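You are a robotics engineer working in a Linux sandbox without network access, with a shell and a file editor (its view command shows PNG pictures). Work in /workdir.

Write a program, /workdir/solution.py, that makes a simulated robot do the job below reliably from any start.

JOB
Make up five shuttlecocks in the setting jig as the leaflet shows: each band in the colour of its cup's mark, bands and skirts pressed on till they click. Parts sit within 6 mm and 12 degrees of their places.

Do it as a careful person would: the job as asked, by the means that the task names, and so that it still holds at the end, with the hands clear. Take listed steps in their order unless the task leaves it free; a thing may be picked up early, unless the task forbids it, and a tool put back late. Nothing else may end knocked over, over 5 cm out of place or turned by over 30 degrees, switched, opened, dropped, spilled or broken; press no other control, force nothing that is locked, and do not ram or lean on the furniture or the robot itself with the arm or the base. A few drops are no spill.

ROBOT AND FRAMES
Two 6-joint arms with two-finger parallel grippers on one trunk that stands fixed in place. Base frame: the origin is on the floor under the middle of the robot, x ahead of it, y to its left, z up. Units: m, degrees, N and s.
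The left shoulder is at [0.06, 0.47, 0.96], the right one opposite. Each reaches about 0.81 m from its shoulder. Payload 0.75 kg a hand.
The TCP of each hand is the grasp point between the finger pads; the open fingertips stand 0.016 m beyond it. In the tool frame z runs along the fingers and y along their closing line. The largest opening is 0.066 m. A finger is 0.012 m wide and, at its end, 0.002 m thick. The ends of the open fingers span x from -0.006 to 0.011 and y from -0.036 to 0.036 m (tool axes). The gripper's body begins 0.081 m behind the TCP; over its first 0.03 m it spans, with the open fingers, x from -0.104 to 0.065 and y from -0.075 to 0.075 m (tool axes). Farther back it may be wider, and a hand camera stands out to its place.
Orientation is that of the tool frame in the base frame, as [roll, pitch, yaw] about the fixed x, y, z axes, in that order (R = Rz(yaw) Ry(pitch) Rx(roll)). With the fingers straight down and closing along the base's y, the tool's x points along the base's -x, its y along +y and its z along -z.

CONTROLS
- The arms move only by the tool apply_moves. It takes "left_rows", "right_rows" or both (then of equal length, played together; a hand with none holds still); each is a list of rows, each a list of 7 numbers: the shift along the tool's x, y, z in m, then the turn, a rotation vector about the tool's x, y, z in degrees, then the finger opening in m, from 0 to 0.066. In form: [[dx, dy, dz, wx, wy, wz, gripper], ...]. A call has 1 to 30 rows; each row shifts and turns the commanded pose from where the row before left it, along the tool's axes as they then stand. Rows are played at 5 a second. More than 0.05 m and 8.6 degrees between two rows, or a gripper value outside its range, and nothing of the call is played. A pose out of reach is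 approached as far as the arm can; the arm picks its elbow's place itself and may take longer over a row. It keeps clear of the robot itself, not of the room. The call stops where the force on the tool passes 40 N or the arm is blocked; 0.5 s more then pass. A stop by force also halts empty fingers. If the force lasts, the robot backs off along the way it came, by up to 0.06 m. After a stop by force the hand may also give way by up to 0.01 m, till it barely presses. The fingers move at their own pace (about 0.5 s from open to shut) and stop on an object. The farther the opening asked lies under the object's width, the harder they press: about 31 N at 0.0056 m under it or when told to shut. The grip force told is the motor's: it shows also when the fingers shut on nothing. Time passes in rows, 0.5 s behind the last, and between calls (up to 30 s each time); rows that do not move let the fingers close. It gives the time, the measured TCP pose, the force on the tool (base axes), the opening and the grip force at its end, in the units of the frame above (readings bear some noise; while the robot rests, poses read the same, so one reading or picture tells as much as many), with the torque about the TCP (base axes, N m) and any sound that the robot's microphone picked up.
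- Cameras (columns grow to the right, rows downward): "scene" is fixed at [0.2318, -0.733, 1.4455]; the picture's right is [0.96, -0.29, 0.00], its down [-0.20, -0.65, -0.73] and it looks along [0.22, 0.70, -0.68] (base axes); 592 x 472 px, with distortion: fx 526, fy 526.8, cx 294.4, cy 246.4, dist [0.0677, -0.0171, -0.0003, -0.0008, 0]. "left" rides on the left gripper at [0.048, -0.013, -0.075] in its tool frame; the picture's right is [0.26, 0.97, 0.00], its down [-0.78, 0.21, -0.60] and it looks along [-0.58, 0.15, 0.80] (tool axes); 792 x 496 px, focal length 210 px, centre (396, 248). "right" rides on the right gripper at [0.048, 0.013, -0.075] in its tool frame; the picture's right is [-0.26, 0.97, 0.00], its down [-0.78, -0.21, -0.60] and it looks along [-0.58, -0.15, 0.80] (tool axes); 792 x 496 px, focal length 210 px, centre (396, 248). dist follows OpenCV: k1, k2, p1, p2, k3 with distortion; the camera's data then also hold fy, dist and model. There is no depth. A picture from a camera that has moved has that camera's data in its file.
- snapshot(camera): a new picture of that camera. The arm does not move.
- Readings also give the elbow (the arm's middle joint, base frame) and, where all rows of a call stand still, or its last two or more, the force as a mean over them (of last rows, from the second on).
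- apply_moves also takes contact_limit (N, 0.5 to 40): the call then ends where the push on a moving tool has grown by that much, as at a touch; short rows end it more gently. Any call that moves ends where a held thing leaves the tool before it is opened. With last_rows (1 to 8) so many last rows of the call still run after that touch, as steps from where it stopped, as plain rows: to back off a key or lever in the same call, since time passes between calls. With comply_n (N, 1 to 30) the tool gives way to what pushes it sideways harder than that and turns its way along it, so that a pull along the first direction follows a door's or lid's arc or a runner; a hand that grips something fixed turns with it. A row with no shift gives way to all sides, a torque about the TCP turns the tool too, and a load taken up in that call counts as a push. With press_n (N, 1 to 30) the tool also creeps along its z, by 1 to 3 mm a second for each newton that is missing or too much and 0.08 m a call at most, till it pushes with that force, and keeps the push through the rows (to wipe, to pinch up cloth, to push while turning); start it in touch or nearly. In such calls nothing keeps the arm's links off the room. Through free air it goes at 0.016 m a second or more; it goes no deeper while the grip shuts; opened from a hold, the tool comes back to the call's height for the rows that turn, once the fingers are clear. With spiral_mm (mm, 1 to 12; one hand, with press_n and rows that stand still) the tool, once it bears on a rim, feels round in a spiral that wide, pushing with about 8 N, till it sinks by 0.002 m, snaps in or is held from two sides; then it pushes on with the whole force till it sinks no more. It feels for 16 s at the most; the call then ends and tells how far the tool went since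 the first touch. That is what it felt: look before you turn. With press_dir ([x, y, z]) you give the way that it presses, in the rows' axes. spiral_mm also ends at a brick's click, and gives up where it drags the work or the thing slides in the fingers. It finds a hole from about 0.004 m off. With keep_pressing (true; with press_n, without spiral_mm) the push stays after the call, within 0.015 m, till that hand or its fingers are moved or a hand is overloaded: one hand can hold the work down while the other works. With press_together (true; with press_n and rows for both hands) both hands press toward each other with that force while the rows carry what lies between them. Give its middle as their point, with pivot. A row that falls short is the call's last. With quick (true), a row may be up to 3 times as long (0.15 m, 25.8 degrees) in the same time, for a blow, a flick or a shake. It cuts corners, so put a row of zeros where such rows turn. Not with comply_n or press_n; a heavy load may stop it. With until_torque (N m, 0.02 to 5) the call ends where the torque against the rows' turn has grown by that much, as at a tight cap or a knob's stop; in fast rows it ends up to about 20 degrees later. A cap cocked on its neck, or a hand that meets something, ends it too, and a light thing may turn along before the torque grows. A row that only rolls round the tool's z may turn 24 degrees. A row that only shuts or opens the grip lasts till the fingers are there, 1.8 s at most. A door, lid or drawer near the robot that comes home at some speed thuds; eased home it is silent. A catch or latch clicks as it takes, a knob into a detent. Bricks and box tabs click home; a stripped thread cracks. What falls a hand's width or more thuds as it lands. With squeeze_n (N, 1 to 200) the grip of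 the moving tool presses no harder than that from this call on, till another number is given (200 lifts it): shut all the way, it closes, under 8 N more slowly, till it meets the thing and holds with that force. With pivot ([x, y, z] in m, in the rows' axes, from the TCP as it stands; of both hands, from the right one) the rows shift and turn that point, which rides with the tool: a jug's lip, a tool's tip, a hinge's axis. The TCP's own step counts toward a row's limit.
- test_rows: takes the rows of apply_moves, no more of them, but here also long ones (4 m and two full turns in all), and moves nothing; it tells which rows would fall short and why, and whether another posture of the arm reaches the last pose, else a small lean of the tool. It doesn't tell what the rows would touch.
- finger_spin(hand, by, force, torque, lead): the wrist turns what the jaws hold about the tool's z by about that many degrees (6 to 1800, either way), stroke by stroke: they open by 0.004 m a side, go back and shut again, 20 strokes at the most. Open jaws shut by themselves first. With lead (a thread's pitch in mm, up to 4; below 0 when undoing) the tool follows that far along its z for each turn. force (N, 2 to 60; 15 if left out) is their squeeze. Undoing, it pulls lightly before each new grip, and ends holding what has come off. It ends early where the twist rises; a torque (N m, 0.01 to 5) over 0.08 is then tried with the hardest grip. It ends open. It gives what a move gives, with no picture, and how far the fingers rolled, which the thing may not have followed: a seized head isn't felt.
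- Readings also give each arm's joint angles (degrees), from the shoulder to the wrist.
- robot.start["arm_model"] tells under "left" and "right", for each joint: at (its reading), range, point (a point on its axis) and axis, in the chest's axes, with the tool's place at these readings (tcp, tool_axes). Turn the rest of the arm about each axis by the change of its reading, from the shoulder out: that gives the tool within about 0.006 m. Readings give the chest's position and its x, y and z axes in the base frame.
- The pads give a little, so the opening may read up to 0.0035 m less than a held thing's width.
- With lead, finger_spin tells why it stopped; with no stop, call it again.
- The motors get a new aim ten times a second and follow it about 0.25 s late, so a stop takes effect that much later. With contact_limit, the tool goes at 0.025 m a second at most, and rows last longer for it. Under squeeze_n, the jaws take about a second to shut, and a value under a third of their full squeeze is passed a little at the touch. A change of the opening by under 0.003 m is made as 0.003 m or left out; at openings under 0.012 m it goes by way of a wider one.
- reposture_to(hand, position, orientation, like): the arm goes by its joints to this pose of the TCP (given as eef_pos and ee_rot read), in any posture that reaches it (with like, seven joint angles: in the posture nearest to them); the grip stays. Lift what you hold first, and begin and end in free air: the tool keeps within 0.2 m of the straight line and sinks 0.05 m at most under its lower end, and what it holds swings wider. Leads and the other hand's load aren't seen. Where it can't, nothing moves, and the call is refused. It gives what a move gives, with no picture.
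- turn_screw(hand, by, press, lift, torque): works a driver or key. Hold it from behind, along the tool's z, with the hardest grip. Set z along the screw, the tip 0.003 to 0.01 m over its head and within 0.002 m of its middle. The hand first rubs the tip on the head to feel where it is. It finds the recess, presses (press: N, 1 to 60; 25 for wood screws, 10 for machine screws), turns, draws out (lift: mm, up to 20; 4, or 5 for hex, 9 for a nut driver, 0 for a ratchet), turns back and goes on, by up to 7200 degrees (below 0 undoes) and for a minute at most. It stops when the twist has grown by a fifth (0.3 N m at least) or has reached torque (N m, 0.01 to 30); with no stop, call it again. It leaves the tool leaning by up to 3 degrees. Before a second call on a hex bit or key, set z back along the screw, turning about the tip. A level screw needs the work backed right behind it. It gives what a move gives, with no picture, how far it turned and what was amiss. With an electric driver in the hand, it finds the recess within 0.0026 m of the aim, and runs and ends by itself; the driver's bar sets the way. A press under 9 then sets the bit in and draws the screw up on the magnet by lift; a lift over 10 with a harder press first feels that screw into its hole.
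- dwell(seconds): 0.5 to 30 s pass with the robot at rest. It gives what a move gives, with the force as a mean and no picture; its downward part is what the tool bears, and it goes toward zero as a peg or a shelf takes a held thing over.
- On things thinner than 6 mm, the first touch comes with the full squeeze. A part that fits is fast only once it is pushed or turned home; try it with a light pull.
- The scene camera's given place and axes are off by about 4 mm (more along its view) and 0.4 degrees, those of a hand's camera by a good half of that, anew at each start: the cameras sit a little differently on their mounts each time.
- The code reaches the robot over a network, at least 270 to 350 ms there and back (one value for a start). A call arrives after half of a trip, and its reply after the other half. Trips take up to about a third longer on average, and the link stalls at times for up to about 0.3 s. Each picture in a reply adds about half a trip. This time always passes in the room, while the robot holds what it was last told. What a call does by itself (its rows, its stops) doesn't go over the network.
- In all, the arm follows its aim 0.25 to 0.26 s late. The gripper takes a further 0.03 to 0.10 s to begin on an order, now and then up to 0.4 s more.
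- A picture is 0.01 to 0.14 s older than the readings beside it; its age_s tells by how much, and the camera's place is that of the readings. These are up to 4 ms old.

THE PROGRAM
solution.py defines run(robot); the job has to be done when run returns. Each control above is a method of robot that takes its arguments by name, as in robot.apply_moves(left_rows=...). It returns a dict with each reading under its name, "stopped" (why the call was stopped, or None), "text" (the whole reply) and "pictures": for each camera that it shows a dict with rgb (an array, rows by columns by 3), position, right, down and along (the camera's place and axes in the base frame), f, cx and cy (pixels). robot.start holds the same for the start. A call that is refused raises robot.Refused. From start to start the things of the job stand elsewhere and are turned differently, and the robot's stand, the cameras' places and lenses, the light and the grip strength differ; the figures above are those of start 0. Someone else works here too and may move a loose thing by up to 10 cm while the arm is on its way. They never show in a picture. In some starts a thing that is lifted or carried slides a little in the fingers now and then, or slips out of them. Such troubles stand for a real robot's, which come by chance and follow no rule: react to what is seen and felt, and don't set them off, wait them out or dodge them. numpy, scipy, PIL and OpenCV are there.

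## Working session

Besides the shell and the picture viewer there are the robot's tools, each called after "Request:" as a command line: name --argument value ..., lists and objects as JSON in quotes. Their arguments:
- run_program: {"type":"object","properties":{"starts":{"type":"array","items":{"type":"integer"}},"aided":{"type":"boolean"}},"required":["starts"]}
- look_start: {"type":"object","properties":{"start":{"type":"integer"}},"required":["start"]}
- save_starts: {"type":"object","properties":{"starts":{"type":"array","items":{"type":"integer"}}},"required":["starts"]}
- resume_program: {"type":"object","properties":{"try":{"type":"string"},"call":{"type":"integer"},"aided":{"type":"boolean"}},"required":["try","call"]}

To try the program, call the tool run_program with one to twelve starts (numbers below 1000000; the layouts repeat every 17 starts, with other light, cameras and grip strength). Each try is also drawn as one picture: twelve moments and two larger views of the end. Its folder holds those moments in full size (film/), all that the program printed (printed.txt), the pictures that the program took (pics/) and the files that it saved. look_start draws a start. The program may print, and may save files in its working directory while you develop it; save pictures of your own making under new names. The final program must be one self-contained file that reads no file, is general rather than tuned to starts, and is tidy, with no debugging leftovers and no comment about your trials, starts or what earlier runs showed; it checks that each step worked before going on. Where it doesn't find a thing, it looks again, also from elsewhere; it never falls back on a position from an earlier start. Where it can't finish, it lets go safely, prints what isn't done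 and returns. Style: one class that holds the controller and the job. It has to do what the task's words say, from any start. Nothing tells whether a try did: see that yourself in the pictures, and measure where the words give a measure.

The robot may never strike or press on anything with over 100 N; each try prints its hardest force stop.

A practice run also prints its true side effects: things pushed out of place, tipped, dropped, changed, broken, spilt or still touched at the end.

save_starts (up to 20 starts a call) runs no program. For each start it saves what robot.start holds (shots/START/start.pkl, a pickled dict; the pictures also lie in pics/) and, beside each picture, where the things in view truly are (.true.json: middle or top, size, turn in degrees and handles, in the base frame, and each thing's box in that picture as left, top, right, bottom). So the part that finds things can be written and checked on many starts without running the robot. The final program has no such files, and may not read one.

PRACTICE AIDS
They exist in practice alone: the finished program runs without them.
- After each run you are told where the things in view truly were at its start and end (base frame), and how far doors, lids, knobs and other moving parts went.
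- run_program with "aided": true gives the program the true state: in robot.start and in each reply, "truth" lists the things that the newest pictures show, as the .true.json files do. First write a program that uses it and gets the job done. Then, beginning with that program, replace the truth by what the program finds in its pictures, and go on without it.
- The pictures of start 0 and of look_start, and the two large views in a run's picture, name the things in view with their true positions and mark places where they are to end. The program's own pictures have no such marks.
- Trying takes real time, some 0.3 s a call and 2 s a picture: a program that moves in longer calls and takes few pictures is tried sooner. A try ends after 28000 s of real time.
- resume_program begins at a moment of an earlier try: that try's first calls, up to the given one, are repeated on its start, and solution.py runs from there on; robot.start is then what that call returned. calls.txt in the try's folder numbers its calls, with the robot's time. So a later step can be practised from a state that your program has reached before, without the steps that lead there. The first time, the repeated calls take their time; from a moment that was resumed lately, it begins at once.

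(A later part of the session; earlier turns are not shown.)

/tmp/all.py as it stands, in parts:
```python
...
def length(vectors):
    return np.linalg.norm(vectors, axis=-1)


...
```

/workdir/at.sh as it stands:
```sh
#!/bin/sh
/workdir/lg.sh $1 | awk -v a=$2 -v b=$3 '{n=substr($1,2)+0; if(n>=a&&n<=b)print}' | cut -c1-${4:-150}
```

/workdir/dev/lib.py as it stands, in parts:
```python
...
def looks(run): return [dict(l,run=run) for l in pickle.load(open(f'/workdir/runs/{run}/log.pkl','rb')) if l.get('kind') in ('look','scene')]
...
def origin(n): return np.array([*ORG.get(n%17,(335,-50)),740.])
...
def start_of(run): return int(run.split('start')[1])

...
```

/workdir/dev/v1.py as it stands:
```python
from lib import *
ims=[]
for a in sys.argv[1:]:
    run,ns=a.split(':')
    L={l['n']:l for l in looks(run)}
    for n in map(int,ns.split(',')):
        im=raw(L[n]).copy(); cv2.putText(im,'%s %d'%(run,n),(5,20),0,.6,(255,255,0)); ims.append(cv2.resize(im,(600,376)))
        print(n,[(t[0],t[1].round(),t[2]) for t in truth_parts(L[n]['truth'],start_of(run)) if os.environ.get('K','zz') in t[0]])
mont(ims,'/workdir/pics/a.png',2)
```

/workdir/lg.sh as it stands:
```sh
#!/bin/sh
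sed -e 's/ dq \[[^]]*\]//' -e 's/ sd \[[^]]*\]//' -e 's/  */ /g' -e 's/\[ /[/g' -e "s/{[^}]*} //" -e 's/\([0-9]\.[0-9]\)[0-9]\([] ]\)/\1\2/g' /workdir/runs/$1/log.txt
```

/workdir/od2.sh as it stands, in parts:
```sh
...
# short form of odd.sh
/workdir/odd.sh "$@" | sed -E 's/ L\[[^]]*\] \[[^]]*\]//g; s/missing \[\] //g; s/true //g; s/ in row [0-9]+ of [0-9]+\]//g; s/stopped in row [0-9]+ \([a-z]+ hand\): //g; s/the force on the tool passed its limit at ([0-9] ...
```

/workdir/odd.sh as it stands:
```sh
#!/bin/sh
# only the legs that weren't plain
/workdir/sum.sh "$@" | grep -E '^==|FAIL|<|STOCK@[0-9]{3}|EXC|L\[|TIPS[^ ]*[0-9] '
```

Request:
run_program --starts '[139,140,141,147,149,144,146]' --aided true

```text
start 139: the program ran to its end; ended at 2757 s after 885 calls; force stops 0; side effects: none; picture: runs/030_start139/film.png
truly, at the start (base frame, m): blank cork middle [0.435, 0.266, 0.757], turned -90.0 degrees; setting cone middle [0.669, 0.176, 0.775], turned 62.0 degrees; blank cork middle [0.435, 0.218, 0.757], turned -90.0 degrees; setting cone middle [0.377, -0.277, 0.775], turned 101.0 degrees; blank cork middle [0.435, 0.17, 0.757], turned -90.0 degrees; setting cone middle [0.663, -0.051, 0.775], turned 115.0 degrees; blank cork middle [0.435, 0.122, 0.757], turned -90.0 degrees; setting cone middle [0.692, -0.276, 0.775], turned 158.0 degrees; blank cork middle [0.435, 0.074, 0.757], turned -90.0 degrees; setting cone middle [0.45, -0.324, 0.775], turned -146.0 degrees; green speed band middle [0.435, -0.12, 0.759], turned 90.0 degrees; glued skirt middle [0.5, 0.358, 0.781], turned 90.0 degrees; blue speed band middle [0.435, -0.024, 0.759], turned 90.0 degrees; glued skirt middle [0.59, 0.358, 0.781], turned 90.0 degrees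; red speed band middle [0.435, -0.216, 0.759], turned 90.0 degrees; glued skirt middle [0.455, 0.442, 0.781], turned 90.0 degrees
truly, at the end (base frame, m): blank cork middle [0.491, 0.237, 0.751], turned -130.0 degrees; setting cone middle [0.669, 0.176, 0.775], turned 62.0 degrees; setting cone middle [0.377, -0.277, 0.775], turned 101.0 degrees; blank cork middle [0.565, 0.154, 0.76], turned -114.0 degrees; setting cone middle [0.663, -0.051, 0.775], turned 115.0 degrees; blank cork middle [0.435, 0.122, 0.757], turned -90.0 degrees; setting cone middle [0.565, 0.238, 0.816], turned -141.0 degrees; setting cone middle [0.45, -0.324, 0.775], turned -146.0 degrees; green speed band middle [0.435, -0.12, 0.759], turned 90.0 degrees; glued skirt middle [0.5, 0.358, 0.781], turned 90.0 degrees; blue speed band middle [0.435, -0.024, 0.759], turned 90.0 degrees; glued skirt middle [0.565, 0.238, 0.799], turned 77.0 degrees; red speed band middle [0.435, -0.216, 0.759], turned 90.0 degrees; glued skirt middle [0.455, 0.442, 0.781], turned 90.0 degrees; blue speed band middle [0.435, -0.168, 0.759], turned 90.0 degrees; glued skirt middle [0.545, 0.442, 0.781], turned 90.0 degrees
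Not done: the cork of cup 3, the cork of cup 4, the cork of cup 5, the band of cup 2, the band of cup 3, the band of cup 4, the band of cup 5.
RuntimeError('no cork could be fitted in cup 3')
calls 885 clock 2757.1 cpu 553 real 3402 MB 359

start 140: the program ran to its end; ended at 8038 s after 2719 calls; force stops 5, the hardest at 40 N; side effects: none; picture: runs/030_start140/film.png
truly, at the start (base frame, m): blank cork middle [0.335, 0.166, 0.757], turned -90.0 degrees; setting cone middle [0.551, -0.386, 0.775], turned 121.0 degrees; blank cork middle [0.335, 0.118, 0.757], turned -90.0 degrees; setting cone middle [0.391, -0.169, 0.775], turned -137.0 degrees; blank cork middle [0.335, 0.07, 0.757], turned -90.0 degrees; setting cone middle [0.28, -0.254, 0.775], turned 31.0 degrees; blank cork middle [0.335, 0.022, 0.757], turned -90.0 degrees; setting cone middle [0.588, -0.279, 0.775], turned 37.0 degrees; blank cork middle [0.335, -0.026, 0.757], turned -90.0 degrees; setting cone middle [0.423, -0.408, 0.775], turned -178.0 degrees; green speed band middle [0.335, -0.22, 0.759], turned 90.0 degrees; glued skirt middle [0.4, 0.258, 0.781], turned 90.0 degrees; blue speed band middle [0.335, -0.124, 0.759], turned 90.0 degrees; glued skirt middle [0.49, 0.258, 0.781], turned 90.0 degrees; red speed band middle [0.335, -0.316, 0.759], turned 90.0 degrees; glued skirt middle [0.355, 0.342, 0.781], turned 90.0 degrees
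truly, at the end (base frame, m): blank cork middle [0.465, 0.138, 0.76], turned -76.0 degrees; setting cone middle [0.549, -0.444, 0.755], turned -169.0 degrees; blank cork middle [0.465, 0.054, 0.76], turned -7.0 degrees; setting cone middle [0.367, -0.222, 0.757], turned 142.0 degrees; blank cork middle [0.465, -0.114, 0.76], turned -103.0 degrees; setting cone middle [0.28, -0.254, 0.775], turned 31.0 degrees; blank cork middle [0.465, -0.03, 0.76], turned -102.0 degrees; setting cone middle [0.465, 0.137, 0.817], turned 100.0 degrees; blank cork middle [0.465, -0.198, 0.76], turned -61.0 degrees; setting cone middle [0.424, -0.469, 0.755], turned 167.0 degrees; green speed band middle [0.351, -0.198, 0.758], turned -171.0 degrees; glued skirt middle [0.404, 0.194, 0.763], turned -102.0 degrees; blue speed band middle [0.465, 0.054, 0.768], turned 74.0 degrees; glued skirt middle [0.511, 0.203, 0.76], turned 95.0 degrees; red speed band middle [0.465, -0.03, 0.768], turned 129.0 degrees; glued skirt middle [0.355, 0.342, 0.781], turned 90.0 degrees
Not done: the band of cup 5.
RuntimeError('no band could be fitted in cup 5')
calls 2719 clock 8038.2 cpu 969 real 9843 MB 374

start 141: the program ran to its end; ended at 4796 s after 1597 calls; force stops 2, the hardest at 42 N; side effects: none; picture: runs/030_start141/film.png
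truly, at the start (base frame, m): blank cork middle [0.335, 0.166, 0.757], turned -90.0 degrees; setting cone middle [0.594, -0.219, 0.775], turned -132.0 degrees; blank cork middle [0.335, 0.118, 0.757], turned -90.0 degrees; setting cone middle [0.589, -0.084, 0.775], turned -122.0 degrees; blank cork middle [0.335, 0.07, 0.757], turned -90.0 degrees; setting cone middle [0.458, -0.313, 0.775], turned 16.0 degrees; blank cork middle [0.335, 0.022, 0.757], turned -90.0 degrees; setting cone middle [0.629, -0.401, 0.775], turned -116.0 degrees; blank cork middle [0.335, -0.026, 0.757], turned -90.0 degrees; setting cone middle [0.496, -0.247, 0.775], turned -17.0 degrees; green speed band middle [0.335, -0.22, 0.759], turned 90.0 degrees; glued skirt middle [0.4, 0.258, 0.781], turned 90.0 degrees; blue speed band middle [0.335, -0.124, 0.759], turned 90.0 degrees; glued skirt middle [0.49, 0.258, 0.781], turned 90.0 degrees; red speed band middle [0.335, -0.316, 0.759], turned 90.0 degrees; glued skirt middle [0.355, 0.342, 0.781], turned 90.0 degrees
truly, at the end (base frame, m): setting cone middle [0.594, -0.219, 0.775], turned -122.0 degrees; blank cork middle [0.465, -0.114, 0.76], turned 96.0 degrees; setting cone middle [0.589, -0.084, 0.775], turned -122.0 degrees; blank cork middle [0.465, 0.054, 0.76], turned -91.0 degrees; setting cone middle [0.402, -0.367, 0.755], turned -61.0 degrees; blank cork middle [0.465, -0.198, 0.76], turned -109.0 degrees; setting cone middle [0.465, 0.138, 0.816], turned -44.0 degrees; blank cork middle [0.465, -0.03, 0.759], turned -101.0 degrees; setting cone middle [0.386, -0.288, 0.755], turned 155.0 degrees; green speed band middle [0.465, 0.138, 0.768], turned 80.0 degrees; glued skirt middle [0.428, 0.214, 0.764], turned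 12.0 degrees; blue speed band middle [0.465, 0.054, 0.769], turned -132.0 degrees; glued skirt middle [0.465, 0.138, 0.799], turned 83.0 degrees; red speed band middle [0.465, -0.03, 0.768], turned 161.0 degrees; glued skirt middle [0.384, 0.29, 0.766], turned 4.0 degrees; blue speed band middle [0.439, -0.152, 0.751], turned -166.0 degrees
Not done: the band of cup 4, the band of cup 5.
RuntimeError('no band could be fitted in cup 4')
calls 1597 clock 4796.3 cpu 951 real 6600 MB 396

start 147: the program ran to its end; ended at 6334 s after 1906 calls; force stops 1, the hardest at 40 N; side effects: batch cork on the floor; picture: runs/030_start147/film.png
truly, at the start (base frame, m): blank cork middle [0.385, 0.216, 0.757], turned -90.0 degrees; setting cone middle [0.699, -0.345, 0.775], turned 23.0 degrees; blank cork middle [0.385, 0.168, 0.757], turned -90.0 degrees; setting cone middle [0.452, -0.296, 0.775], turned 135.0 degrees; blank cork middle [0.385, 0.12, 0.757], turned -90.0 degrees; setting cone middle [0.554, -0.229, 0.775], turned -142.0 degrees; blank cork middle [0.385, 0.072, 0.757], turned -90.0 degrees; setting cone middle [0.709, -0.42, 0.775], turned -35.0 degrees; blank cork middle [0.385, 0.024, 0.757], turned -90.0 degrees; setting cone middle [0.568, -0.316, 0.775], turned -35.0 degrees; green speed band middle [0.385, -0.17, 0.759], turned 90.0 degrees; glued skirt middle [0.45, 0.308, 0.781], turned 90.0 degrees; blue speed band middle [0.385, -0.074, 0.759], turned 90.0 degrees; glued skirt middle [0.54, 0.308, 0.781], turned 90.0 degrees; red speed band middle [0.385, -0.266, 0.759], turned 90.0 degrees; glued skirt middle [0.405, 0.392, 0.781], turned 90.0 degrees
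truly, at the end (base frame, m): setting cone middle [0.699, -0.345, 0.775], turned 23.0 degrees; setting cone middle [0.452, -0.296, 0.775], turned 135.0 degrees; blank cork middle [0.515, 0.104, 0.761], turned -103.0 degrees; setting cone middle [0.516, 0.187, 0.817], turned -116.0 degrees; blank cork middle [0.515, 0.02, 0.76], turned -83.0 degrees; setting cone middle [0.709, -0.42, 0.775], turned -35.0 degrees; blank cork middle [0.515, -0.064, 0.76], turned -99.0 degrees; setting cone middle [0.568, -0.316, 0.775], turned -35.0 degrees; green speed band middle [0.385, -0.17, 0.759], turned 90.0 degrees; glued skirt middle [0.516, 0.188, 0.8], turned -179.0 degrees; blue speed band middle [0.385, -0.074, 0.759], turned 90.0 degrees; glued skirt middle [0.582, 0.128, 0.76], turned 12.0 degrees; red speed band middle [0.385, -0.266, 0.759], turned 90.0 degrees; glued skirt middle [0.47, 0.492, 0.76], turned -29.0 degrees; blue speed band middle [0.385, -0.218, 0.759], turned 90.0 degrees; glued skirt middle [0.589, 0.212, 0.76], turned -32.0 degrees
Not done: the cork of cup 5, the band of cup 2, the band of cup 3, the band of cup 4, the band of cup 5.
RuntimeError('no cork could be fitted in cup 5')
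calls 1906 clock 6334.2 cpu 2207 real 8400 MB 510

start 149: the program ran to its end; ended at 2348 s after 765 calls; force stops 1, the hardest at 43 N; side effects: none; picture: runs/030_start149/film.png
truly, at the start (base frame, m): blank cork middle [0.434, 0.279, 0.763], turned 32.0 degrees; setting cone middle [0.675, -0.302, 0.775], turned 64.0 degrees; blank cork middle [0.435, 0.218, 0.757], turned -90.0 degrees; setting cone middle [0.68, -0.107, 0.775], turned -76.0 degrees; blank cork middle [0.435, 0.17, 0.757], turned -90.0 degrees; setting cone middle [0.563, -0.18, 0.775], turned -37.0 degrees; blank cork middle [0.435, 0.122, 0.757], turned -90.0 degrees; setting cone middle [0.505, -0.069, 0.775], turned -140.0 degrees; blank cork middle [0.435, 0.074, 0.757], turned -90.0 degrees; setting cone middle [0.553, -0.309, 0.775], turned -8.0 degrees; green speed band middle [0.435, -0.12, 0.759], turned 90.0 degrees; glued skirt middle [0.5, 0.358, 0.781], turned 90.0 degrees; blue speed band middle [0.435, -0.024, 0.759], turned 90.0 degrees; glued skirt middle [0.59, 0.358, 0.781], turned 90.0 degrees; red speed band middle [0.435, -0.216, 0.759], turned 90.0 degrees; glued skirt middle [0.455, 0.442, 0.781], turned 90.0 degrees
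truly, at the end (base frame, m): blank cork middle [0.619, 0.24, 0.753], turned 38.0 degrees; setting cone middle [0.683, 0.151, 0.755], turned 11.0 degrees; blank cork middle [0.497, 0.175, 0.754], turned -94.0 degrees; setting cone middle [0.579, 0.217, 0.769], turned 76.0 degrees; blank cork middle [0.565, 0.154, 0.76], turned -114.0 degrees; setting cone middle [0.563, -0.18, 0.775], turned -37.0 degrees; blank cork middle [0.565, 0.07, 0.76], turned -90.0 degrees; setting cone middle [0.505, -0.069, 0.775], turned -140.0 degrees; blank cork middle [0.565, -0.014, 0.76], turned 87.0 degrees; setting cone middle [0.553, -0.309, 0.775], turned -8.0 degrees; green speed band middle [0.435, -0.12, 0.759], turned 90.0 degrees; glued skirt middle [0.562, 0.302, 0.76], turned -154.0 degrees; blue speed band middle [0.435, -0.024, 0.759], turned 90.0 degrees; glued skirt middle [0.646, 0.212, 0.762], turned 51.0 degrees; red speed band middle [0.435, -0.216, 0.759], turned 90.0 degrees; glued skirt middle [0.54, 0.186, 0.771], turned 125.0 degrees
Not done: the cone of cup 1, the cork of cup 2, the cork of cup 5, the band of cup 2, the band of cup 3, the band of cup 4, the band of cup 5.
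RuntimeError('the shuttlecock of cup 1 has left it')
calls 765 clock 2347.7 cpu 521 real 3004 MB 392

start 144: the program ran to its end; ended at 4128 s after 1321 calls; force stops 2, the hardest at 178 N; side effects: none; picture: runs/030_start144/film.png
truly, at the start (base frame, m): blank cork middle [0.335, 0.166, 0.757], turned -90.0 degrees; setting cone middle [0.418, -0.378, 0.775], turned -89.0 degrees; blank cork middle [0.335, 0.118, 0.757], turned -90.0 degrees; setting cone middle [0.295, -0.371, 0.775], turned -168.0 degrees; blank cork middle [0.336, 0.071, 0.758], turned -104.0 degrees; setting cone middle [0.276, -0.292, 0.775], turned -120.0 degrees; blank cork middle [0.335, 0.022, 0.757], turned -90.0 degrees; setting cone middle [0.495, -0.304, 0.775], turned 169.0 degrees; blank cork middle [0.335, -0.026, 0.757], turned -90.0 degrees; setting cone middle [0.717, -0.416, 0.775], turned 83.0 degrees; green speed band middle [0.335, -0.22, 0.759], turned 90.0 degrees; glued skirt middle [0.4, 0.258, 0.781], turned 90.0 degrees; blue speed band middle [0.335, -0.124, 0.759], turned 90.0 degrees; glued skirt middle [0.49, 0.258, 0.781], turned 90.0 degrees; red speed band middle [0.335, -0.316, 0.759], turned 90.0 degrees; glued skirt middle [0.355, 0.342, 0.781], turned 90.0 degrees
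truly, at the end (base frame, m): blank cork middle [0.465, -0.198, 0.76], turned -105.0 degrees; setting cone middle [0.432, -0.354, 0.755], turned 90.0 degrees; setting cone middle [0.295, -0.371, 0.775], turned -168.0 degrees; blank cork middle [0.465, 0.054, 0.76], turned -102.0 degrees; setting cone middle [0.465, 0.138, 0.817], turned -83.0 degrees; blank cork middle [0.465, -0.03, 0.76], turned 147.0 degrees; setting cone middle [0.554, -0.322, 0.755], turned -79.0 degrees; blank cork middle [0.465, -0.114, 0.76], turned 141.0 degrees; setting cone middle [0.717, -0.416, 0.775], turned 83.0 degrees; green speed band middle [0.335, -0.22, 0.759], turned 90.0 degrees; glued skirt middle [0.4, 0.258, 0.781], turned 90.0 degrees; blue speed band middle [0.465, 0.054, 0.768], turned 173.0 degrees; glued skirt middle [0.465, 0.138, 0.799], turned 83.0 degrees; glued skirt middle [0.355, 0.342, 0.781], turned 90.0 degrees; blue speed band middle [0.335, -0.268, 0.759], turned 90.0 degrees; glued skirt middle [0.445, 0.342, 0.781], turned 90.0 degrees
Not done: the band of cup 3, the band of cup 4, the band of cup 5.
RuntimeError('no band could be fitted in cup 3')
calls 1321 clock 4128.0 cpu 800 real 4989 MB 505

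start 146: the program ran to its end; ended at 2498 s after 845 calls; force stops 0; side effects: none; picture: runs/030_start146/film.png
truly, at the start (base frame, m): blank cork middle [0.335, 0.166, 0.757], turned -90.0 degrees; setting cone middle [0.498, -0.272, 0.775], turned -47.0 degrees; blank cork middle [0.335, 0.118, 0.757], turned -90.0 degrees; setting cone middle [0.575, -0.436, 0.775], turned 16.0 degrees; blank cork middle [0.335, 0.069, 0.758], turned -96.0 degrees; setting cone middle [0.389, -0.434, 0.775], turned 85.0 degrees; blank cork middle [0.335, 0.022, 0.757], turned -90.0 degrees; setting cone middle [0.66, -0.307, 0.775], turned 166.0 degrees; blank cork middle [0.335, -0.026, 0.757], turned -90.0 degrees; setting cone middle [0.611, -0.203, 0.775], turned -107.0 degrees; green speed band middle [0.335, -0.22, 0.759], turned 90.0 degrees; glued skirt middle [0.4, 0.258, 0.781], turned 90.0 degrees; blue speed band middle [0.335, -0.124, 0.759], turned 90.0 degrees; glued skirt middle [0.49, 0.258, 0.781], turned 90.0 degrees; red speed band middle [0.335, -0.316, 0.759], turned 90.0 degrees; glued skirt middle [0.355, 0.342, 0.781], turned 90.0 degrees
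truly, at the end (base frame, m): setting cone middle [0.498, -0.272, 0.775], turned -47.0 degrees; blank cork middle [0.465, 0.054, 0.76], turned -100.0 degrees; setting cone middle [0.465, 0.138, 0.816], turned 99.0 degrees; blank cork middle [0.465, -0.114, 0.76], turned -120.0 degrees; setting cone middle [0.389, -0.434, 0.775], turned 85.0 degrees; blank cork middle [0.465, -0.03, 0.76], turned -83.0 degrees; setting cone middle [0.66, -0.307, 0.775], turned 166.0 degrees; blank cork middle [0.465, -0.198, 0.76], turned 104.0 degrees; setting cone middle [0.611, -0.203, 0.775], turned -107.0 degrees; green speed band middle [0.335, -0.22, 0.759], turned 90.0 degrees; glued skirt middle [0.409, 0.218, 0.765], turned 67.0 degrees; blue speed band middle [0.465, 0.054, 0.768], turned 173.0 degrees; glued skirt middle [0.521, 0.081, 0.766], turned 106.0 degrees; red speed band middle [0.455, -0.149, 0.751], turned 97.0 degrees; glued skirt middle [0.465, 0.138, 0.799], turned 61.0 degrees; blue speed band middle [0.335, -0.268, 0.759], turned 90.0 degrees
Not done: the band of cup 3, the band of cup 4, the band of cup 5.
RuntimeError('no band could be fitted in cup 3')
calls 845 clock 2497.9 cpu 534 real 3152 MB 361
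```

```bash
cd /workdir && cat > od3.sh <<'E'
#!/bin/sh
# odd events, listing in each stock only what is new
/workdir/odd.sh "$@" | python -c "
import sys,re,os
seen=[]
def f(m):
    global seen
    k=m.group(1);p=[int(x) for x in m.group(2).split()]+[int(m.group(3))//4]
    old=any(k==a and max(abs(x-y) for x,y in zip(p,b))<=3 for a,b in seen);seen.append((k,p))
    return '' if old else m.group(0)
for l in sys.stdin:
    if l.startswith('=='): seen=[]
    l=re.sub(r' ?\((\w+), \[([-\d ]+)\]/(\d+),[^)]*\)',f,l.rstrip())
    for a,b in ((r' L\[[^]]*\] \[[^]]*\]',''),(r' ?missing \[\] ?',' '),('true ',''),(r' in row \d+ of \d+\]',''),(r'stopped in row \d+ \(\w+ hand\): ',''),(r'the force on the tool passed its limit at (\d+ N)[^>]*',r'\1'),(r' w[\d.]+ (T[^ ]* [^ ]* [^ ]* )?SLID( T[^]]*\]/\d+)?',' SLID'),(r', \)',')'),(r' w[\d.]+( T\[[^]]*\]/\d+)?',''),('STOCK','S'),(r\"missing \[\('(\w+)', [^]]*\]\",r'no-\1'),(' +',' ')): l=re.sub(a,b,l)
    print(l[:int(os.environ.get('W',400))])
"
E
chmod +x od3.sh; ./od3.sh 030_start146 030_start149 030_start144 030_start139
```

```text
== 030_start146
71 R band green [0 -122 16] g8 >[57 75 -0] <90 DROPPED> FAILED S@128 (band, [56 73 0]/0)
160 L skirt [155 308 7] g0 >0 q0.4 SLID P2.4/3 q0.4 SLID q0.4 SLID P1.5/3 q0.5 SLID ok T[1. -1. 1.9]/2 TIPS14.2/0 L1 FAILED T[1. -1. 1.9]/2 S@248 
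390 R cork [0 72 6] g15 >2 <401 DROPPED> FAILED T[0. 0. 0.3]/3 S@436 (cork, [130 20 8]/0, [0 0 0]/3)
436 R cork [0 24 6] g0 >3 <450 DROPPED> FAILED S@484 (cork, [62 -23 5]/53, [0 -0 0]/51)
518 R cork [62 -23 5]/53 g15 >4 <531 DROPPED> FAILED S@566 (cork, [81 -68 4]/53, [0 -0 0]/51)
634 R band red [0 -266 16] g8 >2 <647 DROPPED> FAILED S@682 no-band S@714 no-band S@746 no-band S@778 no-band S@810 no-band S@842 no-band EXC
== 030_start149
44 L cork [-1 229 11] g0 >0 <55 DROPPED> FAILED T[0. 0. 0.3]/6 S@91 (cork, [131 188 8]/6, [-0 -0 0]/6)
91 L band green [0 -122 16] g21 >0 <107 DROPPED> FAILED S@144 (band, [127 105 22]/0)
144 L band green [127 105 22] g8 FAILED S@187 
269 R cone [240 -352 0] g21 >[57 -50 0] q0.7 P1.3/3 ok T[3. 4. 0.2]/0
341 L cork [0 168 6] g8 >1 <352 DROPPED> FAILED T[-35. 13. 0.3]/0 S@388 (cork, [15 391 34]/180)
419 L cork [0 24 6] g21 >2 <431 DROPPED> FAILED S@476 (cork, [10 24 12]/60, [0 0 1]/59)
539 L cork [15 391 34]/180 g146 <552 43 N> FAILED S@587 (cork, [107 391 34]/180)
587 L cork [107 391 34]/180 g146 <588 the held thing left the tool]> FAILED S@623 (cork, [94 118 8]/0, [0 -1 0]/0)
623 L cork [94 118 8] g8 FAILED <629 the held thing left the tool]> <inspection failed> S@673 (cork, [81 129 5]/61, [0 0 1]/59) (cork, [130 184 35]/83, [2 -1 1]/94)
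673 R cone [245 -156 0] g40 >[57 25 0] q0.5 P-0.7/3 ok T[2. 3. 0.2]/0
700 L cone [58 27 0] g8 >0 q0.9 P-7.4/1 FAILED EXC
== 030_start144
36 L cork [0 216 6] g0 >0 <53 DROPPED> FAILED S@90 (cork, [35 191 22]/176, [-0 0 0]/180)
187 L cork [35 191 22]/176 g146 >[49 -92 18] q0.5 SLID P-7.0/1 FAILED T[-21.5 22.5 -1.4]/87 S@251 (cork, [26 -69 11]/90, [-0 0 1]/87)
364 L cork [0 120 6] g8 >1 <375 DROPPED> FAILED S@409 (cork, [32 -79 24]/164, [-0 1 -0]/87)
436 R cork [0 72 6] g8 >2 <449 DROPPED> FAILED S@484 
510 R cork [0 24 6] g0 >3 <522 DROPPED> FAILED S@563 (cork, [7 20 10]/47, [0 0 0]/46)
622 R cork [27 -68 14]/102 g85 >[131 -231 12] <632 DROPPED> FAILED S@666 (cork, [81 -199 21]/178, [-0 -0 0]/180)
666 R cork [81 -199 21]/178 g146 >[57 -388 12] q0.4 P-0.9/3 ok T[-1. -0.7 0.1]/84
725 L band blue [0 -74 16] g21 >1 <738 DROPPED> FAILED S@776 (band, [104 59 8]/0, [0 0 0]/0)
776 L band blue [104 59 8] g8 >1 q0.7 P6.3/3 q0.7 P-0.7/18! ok
821 R band red [0 -266 16] g8 >2 <835 DROPPED> FAILED S@870 (band, [130 -31 8]/0)
870 R band red [130 -31 8] g8 >2 q0.6 <903 40 N> P-0.2/27 ok TIPS0.3/27 R16 FAILED T[1. 0. 0.1]/179 S@960 (band, [130 20 25]/0, [1 0 0]/179) TIPS0.3/27 R15 FAILED T[0. 0. 0.1]/178 S@1016 
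1016 R band red [130 20 30]/180 g117 <1024 178 N> FAILED <1025 None [heard: thud]> S@1060 no-band S@1123 no-band S@1193 no-band S@1256 no-band S@1319 no-band EXC
== 030_start139
36 L cork [0 216 6] g0 >0 <52 DROPPED> FAILED S@89 (cork, [57 186 21]/179, [-0 0 0]/180)
123 L band green [0 -122 16] g21 >0 <137 DROPPED> FAILED S@181 (band, [62 47 0]/0)
181 L band green [62 47 0] g8 >0 q0.7 P-2.8/27 ok TIPS-1.7/27 L8 FAILED T[0. 0. 0.1]/178 S@293 (band, [130 188 25]/0) TIPS-1.9/27 L1 FAILED S@358 
358 L band green [130 188 30]/180 g117 >[59 127 12] q0.7 P-2.9/3 FAILED S@436 (band, [61 129 0]/0)
619 L cork [0 24 6] g21 >2 <634 DROPPED> FAILED T[-1. 0. 7.3]/41 S@679 (cork, [122 16 18]/43, [-0 -0 0]/41) S@720 S@761 S@801 S@842 S@883 EXC
```

```bash
cd /workdir && ./at.sh 030_start144 1016 1026 220 | grep -v 'STOCK\|refine cone'; grep -E '^102[2-4] ' runs/030_start144/calls.txt | cut -c1-500; cd dev; python v1.py 030_start144:1020,1022 2>&1 | tail -2
```

```text
[1016] look r survey innov [0.2 0.1 -0.1] [0.1 -0. -0. ] 334 0.80
[1016] PICK right band red [130. 20. 30.7]/180 grasp 117 q [64. 79. 39. -61. 78. 116.]
[1018] go r at [121.8 23.2 114.8] err [-0.4 0.1 -0.7] top 115 w 37.7
[1019] look r band pick innov [-0.1 0.6 -0.5] [0.1 -0. -0. ] 125 0.71
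[1019] refine band [130. 20. 30.7]/180 step [0.5 -1. -0.4] [1.3 -6.1] q 0.58/48 true [0.2 1.1 -0.3]/178
[1020] go r at [120.2 22.5 62.5] err [-0.3 0.2 0.3] top 114 w 37.7
[1021] look r band pick innov [-0.2 -0. -0.3] [0. 0.1 -0. ] 145 0.55
[1021] refine band [129.5 19. 31.1]/174 step [0.3 -0.5 0.8] [2.7 1. ] q 0.35/72 true [0.2 1.1 -0.3]/178
[1022] go r at [120.2 22. 44.9] err [-0.9 -0.1 0.6] top 62 w 37.7
[1023] push 0 z 42.8 err [-0.1 -0.5 0.4] F [-7. 1. 4.] w 37.7
[1024] TEXT STOP ['stopped in row 1 (right hand): the force on the tool passed its limit at 178 N (the readings are from after the stop); the commanded pose is now the measured one']
[1024] grip r 0 w 26.7 0.1 at [146.7 67.7 177.4]
[1024] PICK FAILED
[1025] TEXT None ['heard: thud']
[1025] grip r 39 w 38.6 0.1 at [147. 70. 189.]
1022 2928.7 s apply_moves
1023 2930.7 s apply_moves
1024 2931.9 s apply_moves
           ~^^^
KeyError: 1020
```

```bash
cd /workdir/dev; cat > m1.py <<'E'
"when did skirts/cones/others move or topple"
from lib import *
for run in sys.argv[1:]:
    print('==',run);seen=[];last=0
    for l in looks(run):
        for t in l['truth'] or []:
            if 'centre' not in t: continue
            c=np.array(t['centre'])*1000-origin(start_of(run));k=t['name']
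            if ('skirt' in k or 'cone' in k) and t.get('tilt',0)>25 and not any(k==a and length(c-b)<25 for a,b in seen):
                seen.append((k,c));print('  %d..%d'%(last,l['n']),l['tag'],l.get('hand'),k,c.round(),t['tilt'])
        last=l['n']
E
python m1.py 030_start146 030_start141 030_start147 030_start149 030_start140 030_start144; cd ..; ./sum.sh 030_start146 | tail -1 | cut -c1-600
```

```text
== 030_start146
  254..262 skirt put left glued skirt [ 74. 268.  25.] 78
  254..262 skirt put left glued skirt [186. 131.  26.] 80
== 030_start141
  721..723 survey right glued skirt [130. 328.  26.] 72
  746..758 cork put right setting cone [  68. -323.   15.] 101
  746..758 cork put right setting cone [  51. -238.   15.] 101
  1207..1209 survey right glued skirt [ 49. 340.  26.] 73
  1209..1211 survey right glued skirt [ 93. 264.  24.] 78
== 030_start147
  498..500 survey left glued skirt [ 92. 265.  24.] 78
  502..504 skirt pick left glued skirt [201. 307.  26.] 73
  565..567 survey left glued skirt [110. 240.  20.] 72
  567..570 survey left glued skirt [174. 268.  20.] 73
  608..610 survey left glued skirt [178. 242.  20.] 73
  610..612 skirt pick left glued skirt [ -4. 429.  24.] 78
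  614..630 survey None glued skirt [ 85. 492.  20.] 72
  911..913 survey left glued skirt [192. 150.  25.] 80
  1272..1283 survey None glued skirt [236. 270.  20.] 73
  1645..1666 survey None glued skirt [237. 119.  20.] 73
  1778..1801 survey None glued skirt [198. 214.  20.] 72
== 030_start149
  544..557 survey None glued skirt [-34. 352. 194.] 31
  559..561 survey left glued skirt [106. 383. 165.] 33
  561..563 survey left glued skirt [ 58. 221. 208.] 35
  565..567 survey left glued skirt [-8. 95. 92.] 29
  599..601 survey left glued skirt [ 10. 191.  93.] 26
  623..626 cork pick left setting cone [248. 101.  15.] 101
  623..626 cork pick left glued skirt [127. 252.  20.] 72
  623..626 cork pick left glued skirt [167. 146.  35.] 94
  623..626 cork pick left glued skirt [116. 131.  72.] 36
  626..628 cork pick left glued skirt [123. 136.  37.] 43
  719..737 cone put left setting cone [144. 167.  29.] 112
  719..737 cone put left glued skirt [211. 162.  22.] 76
== 030_start140
  370..384 survey None glued skirt [181. 266.  24.] 77
  420..441 survey None glued skirt [ 69. 244.  23.] 64
  479..489 band put right setting cone [ 205. -373.   15.] 101
  479..489 band put right setting cone [  85. -410.   15.] 101
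  1032..1037 band pick left glued skirt [ 12. -79.  75.] 29
  1037..1039 band pick left glued skirt [ 23. -85.  36.] 33
  1151..1201 survey None glued skirt [ 64. 473. 195.] 27
  1205..1207 survey left glued skirt [ 75. 234. 206.] 26
  2191..2201 band put right setting cone [  32. -172.   17.] 94
== 030_start144
  626..638 survey None setting cone [ 219. -272.   15.] 101
  695..698 cork pick right setting cone [  96. -314.   15.] 101
634 R band red [0 -266 16] g8 >2 <647 DROPPED in row 14 of 24]> FAILED STOCK@682 missing [('band', 'red')]  STOCK@714 missing [('band', 'red')]  STOCK@746 missing [('band', 'red')]  STOCK@778 missing [('band', 'red')]  STOCK@810 missing [('band', 'red')]  STOCK@842 missing [('band', 'red')]  EXC
```

View /workdir/runs/030_start146/film.png

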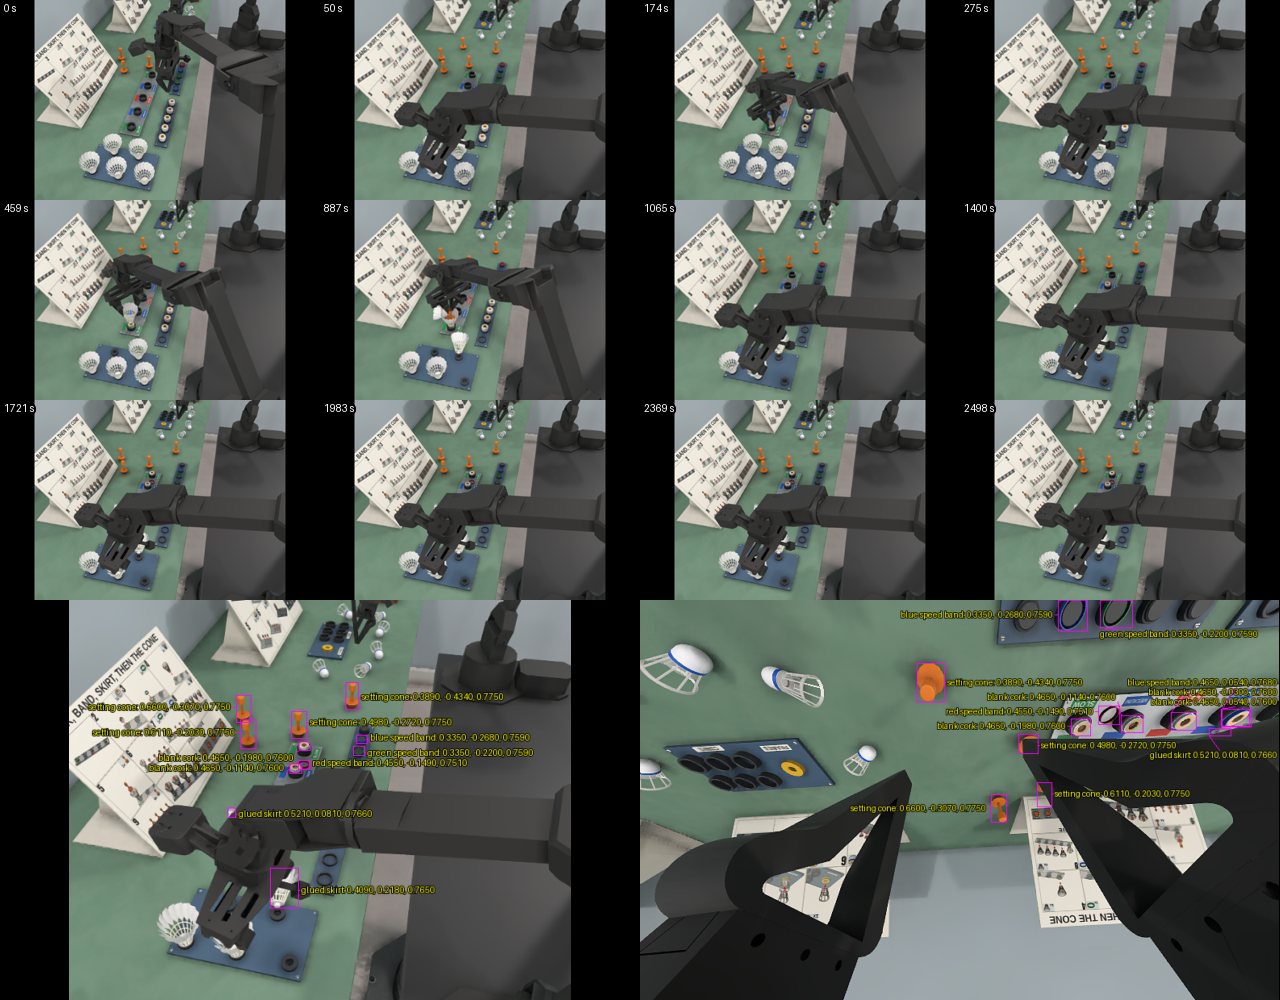

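```bash
cd /workdir; ls; wc -l src/*; cat mk.sh
```

```text
__pycache__
at.sh
dev
lg.sh
mk.sh
od2.sh
od3.sh
odd.sh
old
pics
runs
shots
solution.py
src
start0
sum.sh
tools_truth.py
  131 src/a_geom.py
  140 src/b_model.py
  313 src/c_vision.py
  148 src/d_plan.py
  263 src/e_core.py
  239 src/f_find.py
  112 src/g_route.py
  218 src/h_work.py
   10 src/z_run.py
 1574 total
#!/bin/sh
cd /workdir
if [ -n "$1" ]; then cat src/[a-y]_*.py dev/x_base.py dev/$1.py > solution.py; else cat src/*.py > solution.py; fi
python -m py_compile solution.py
```

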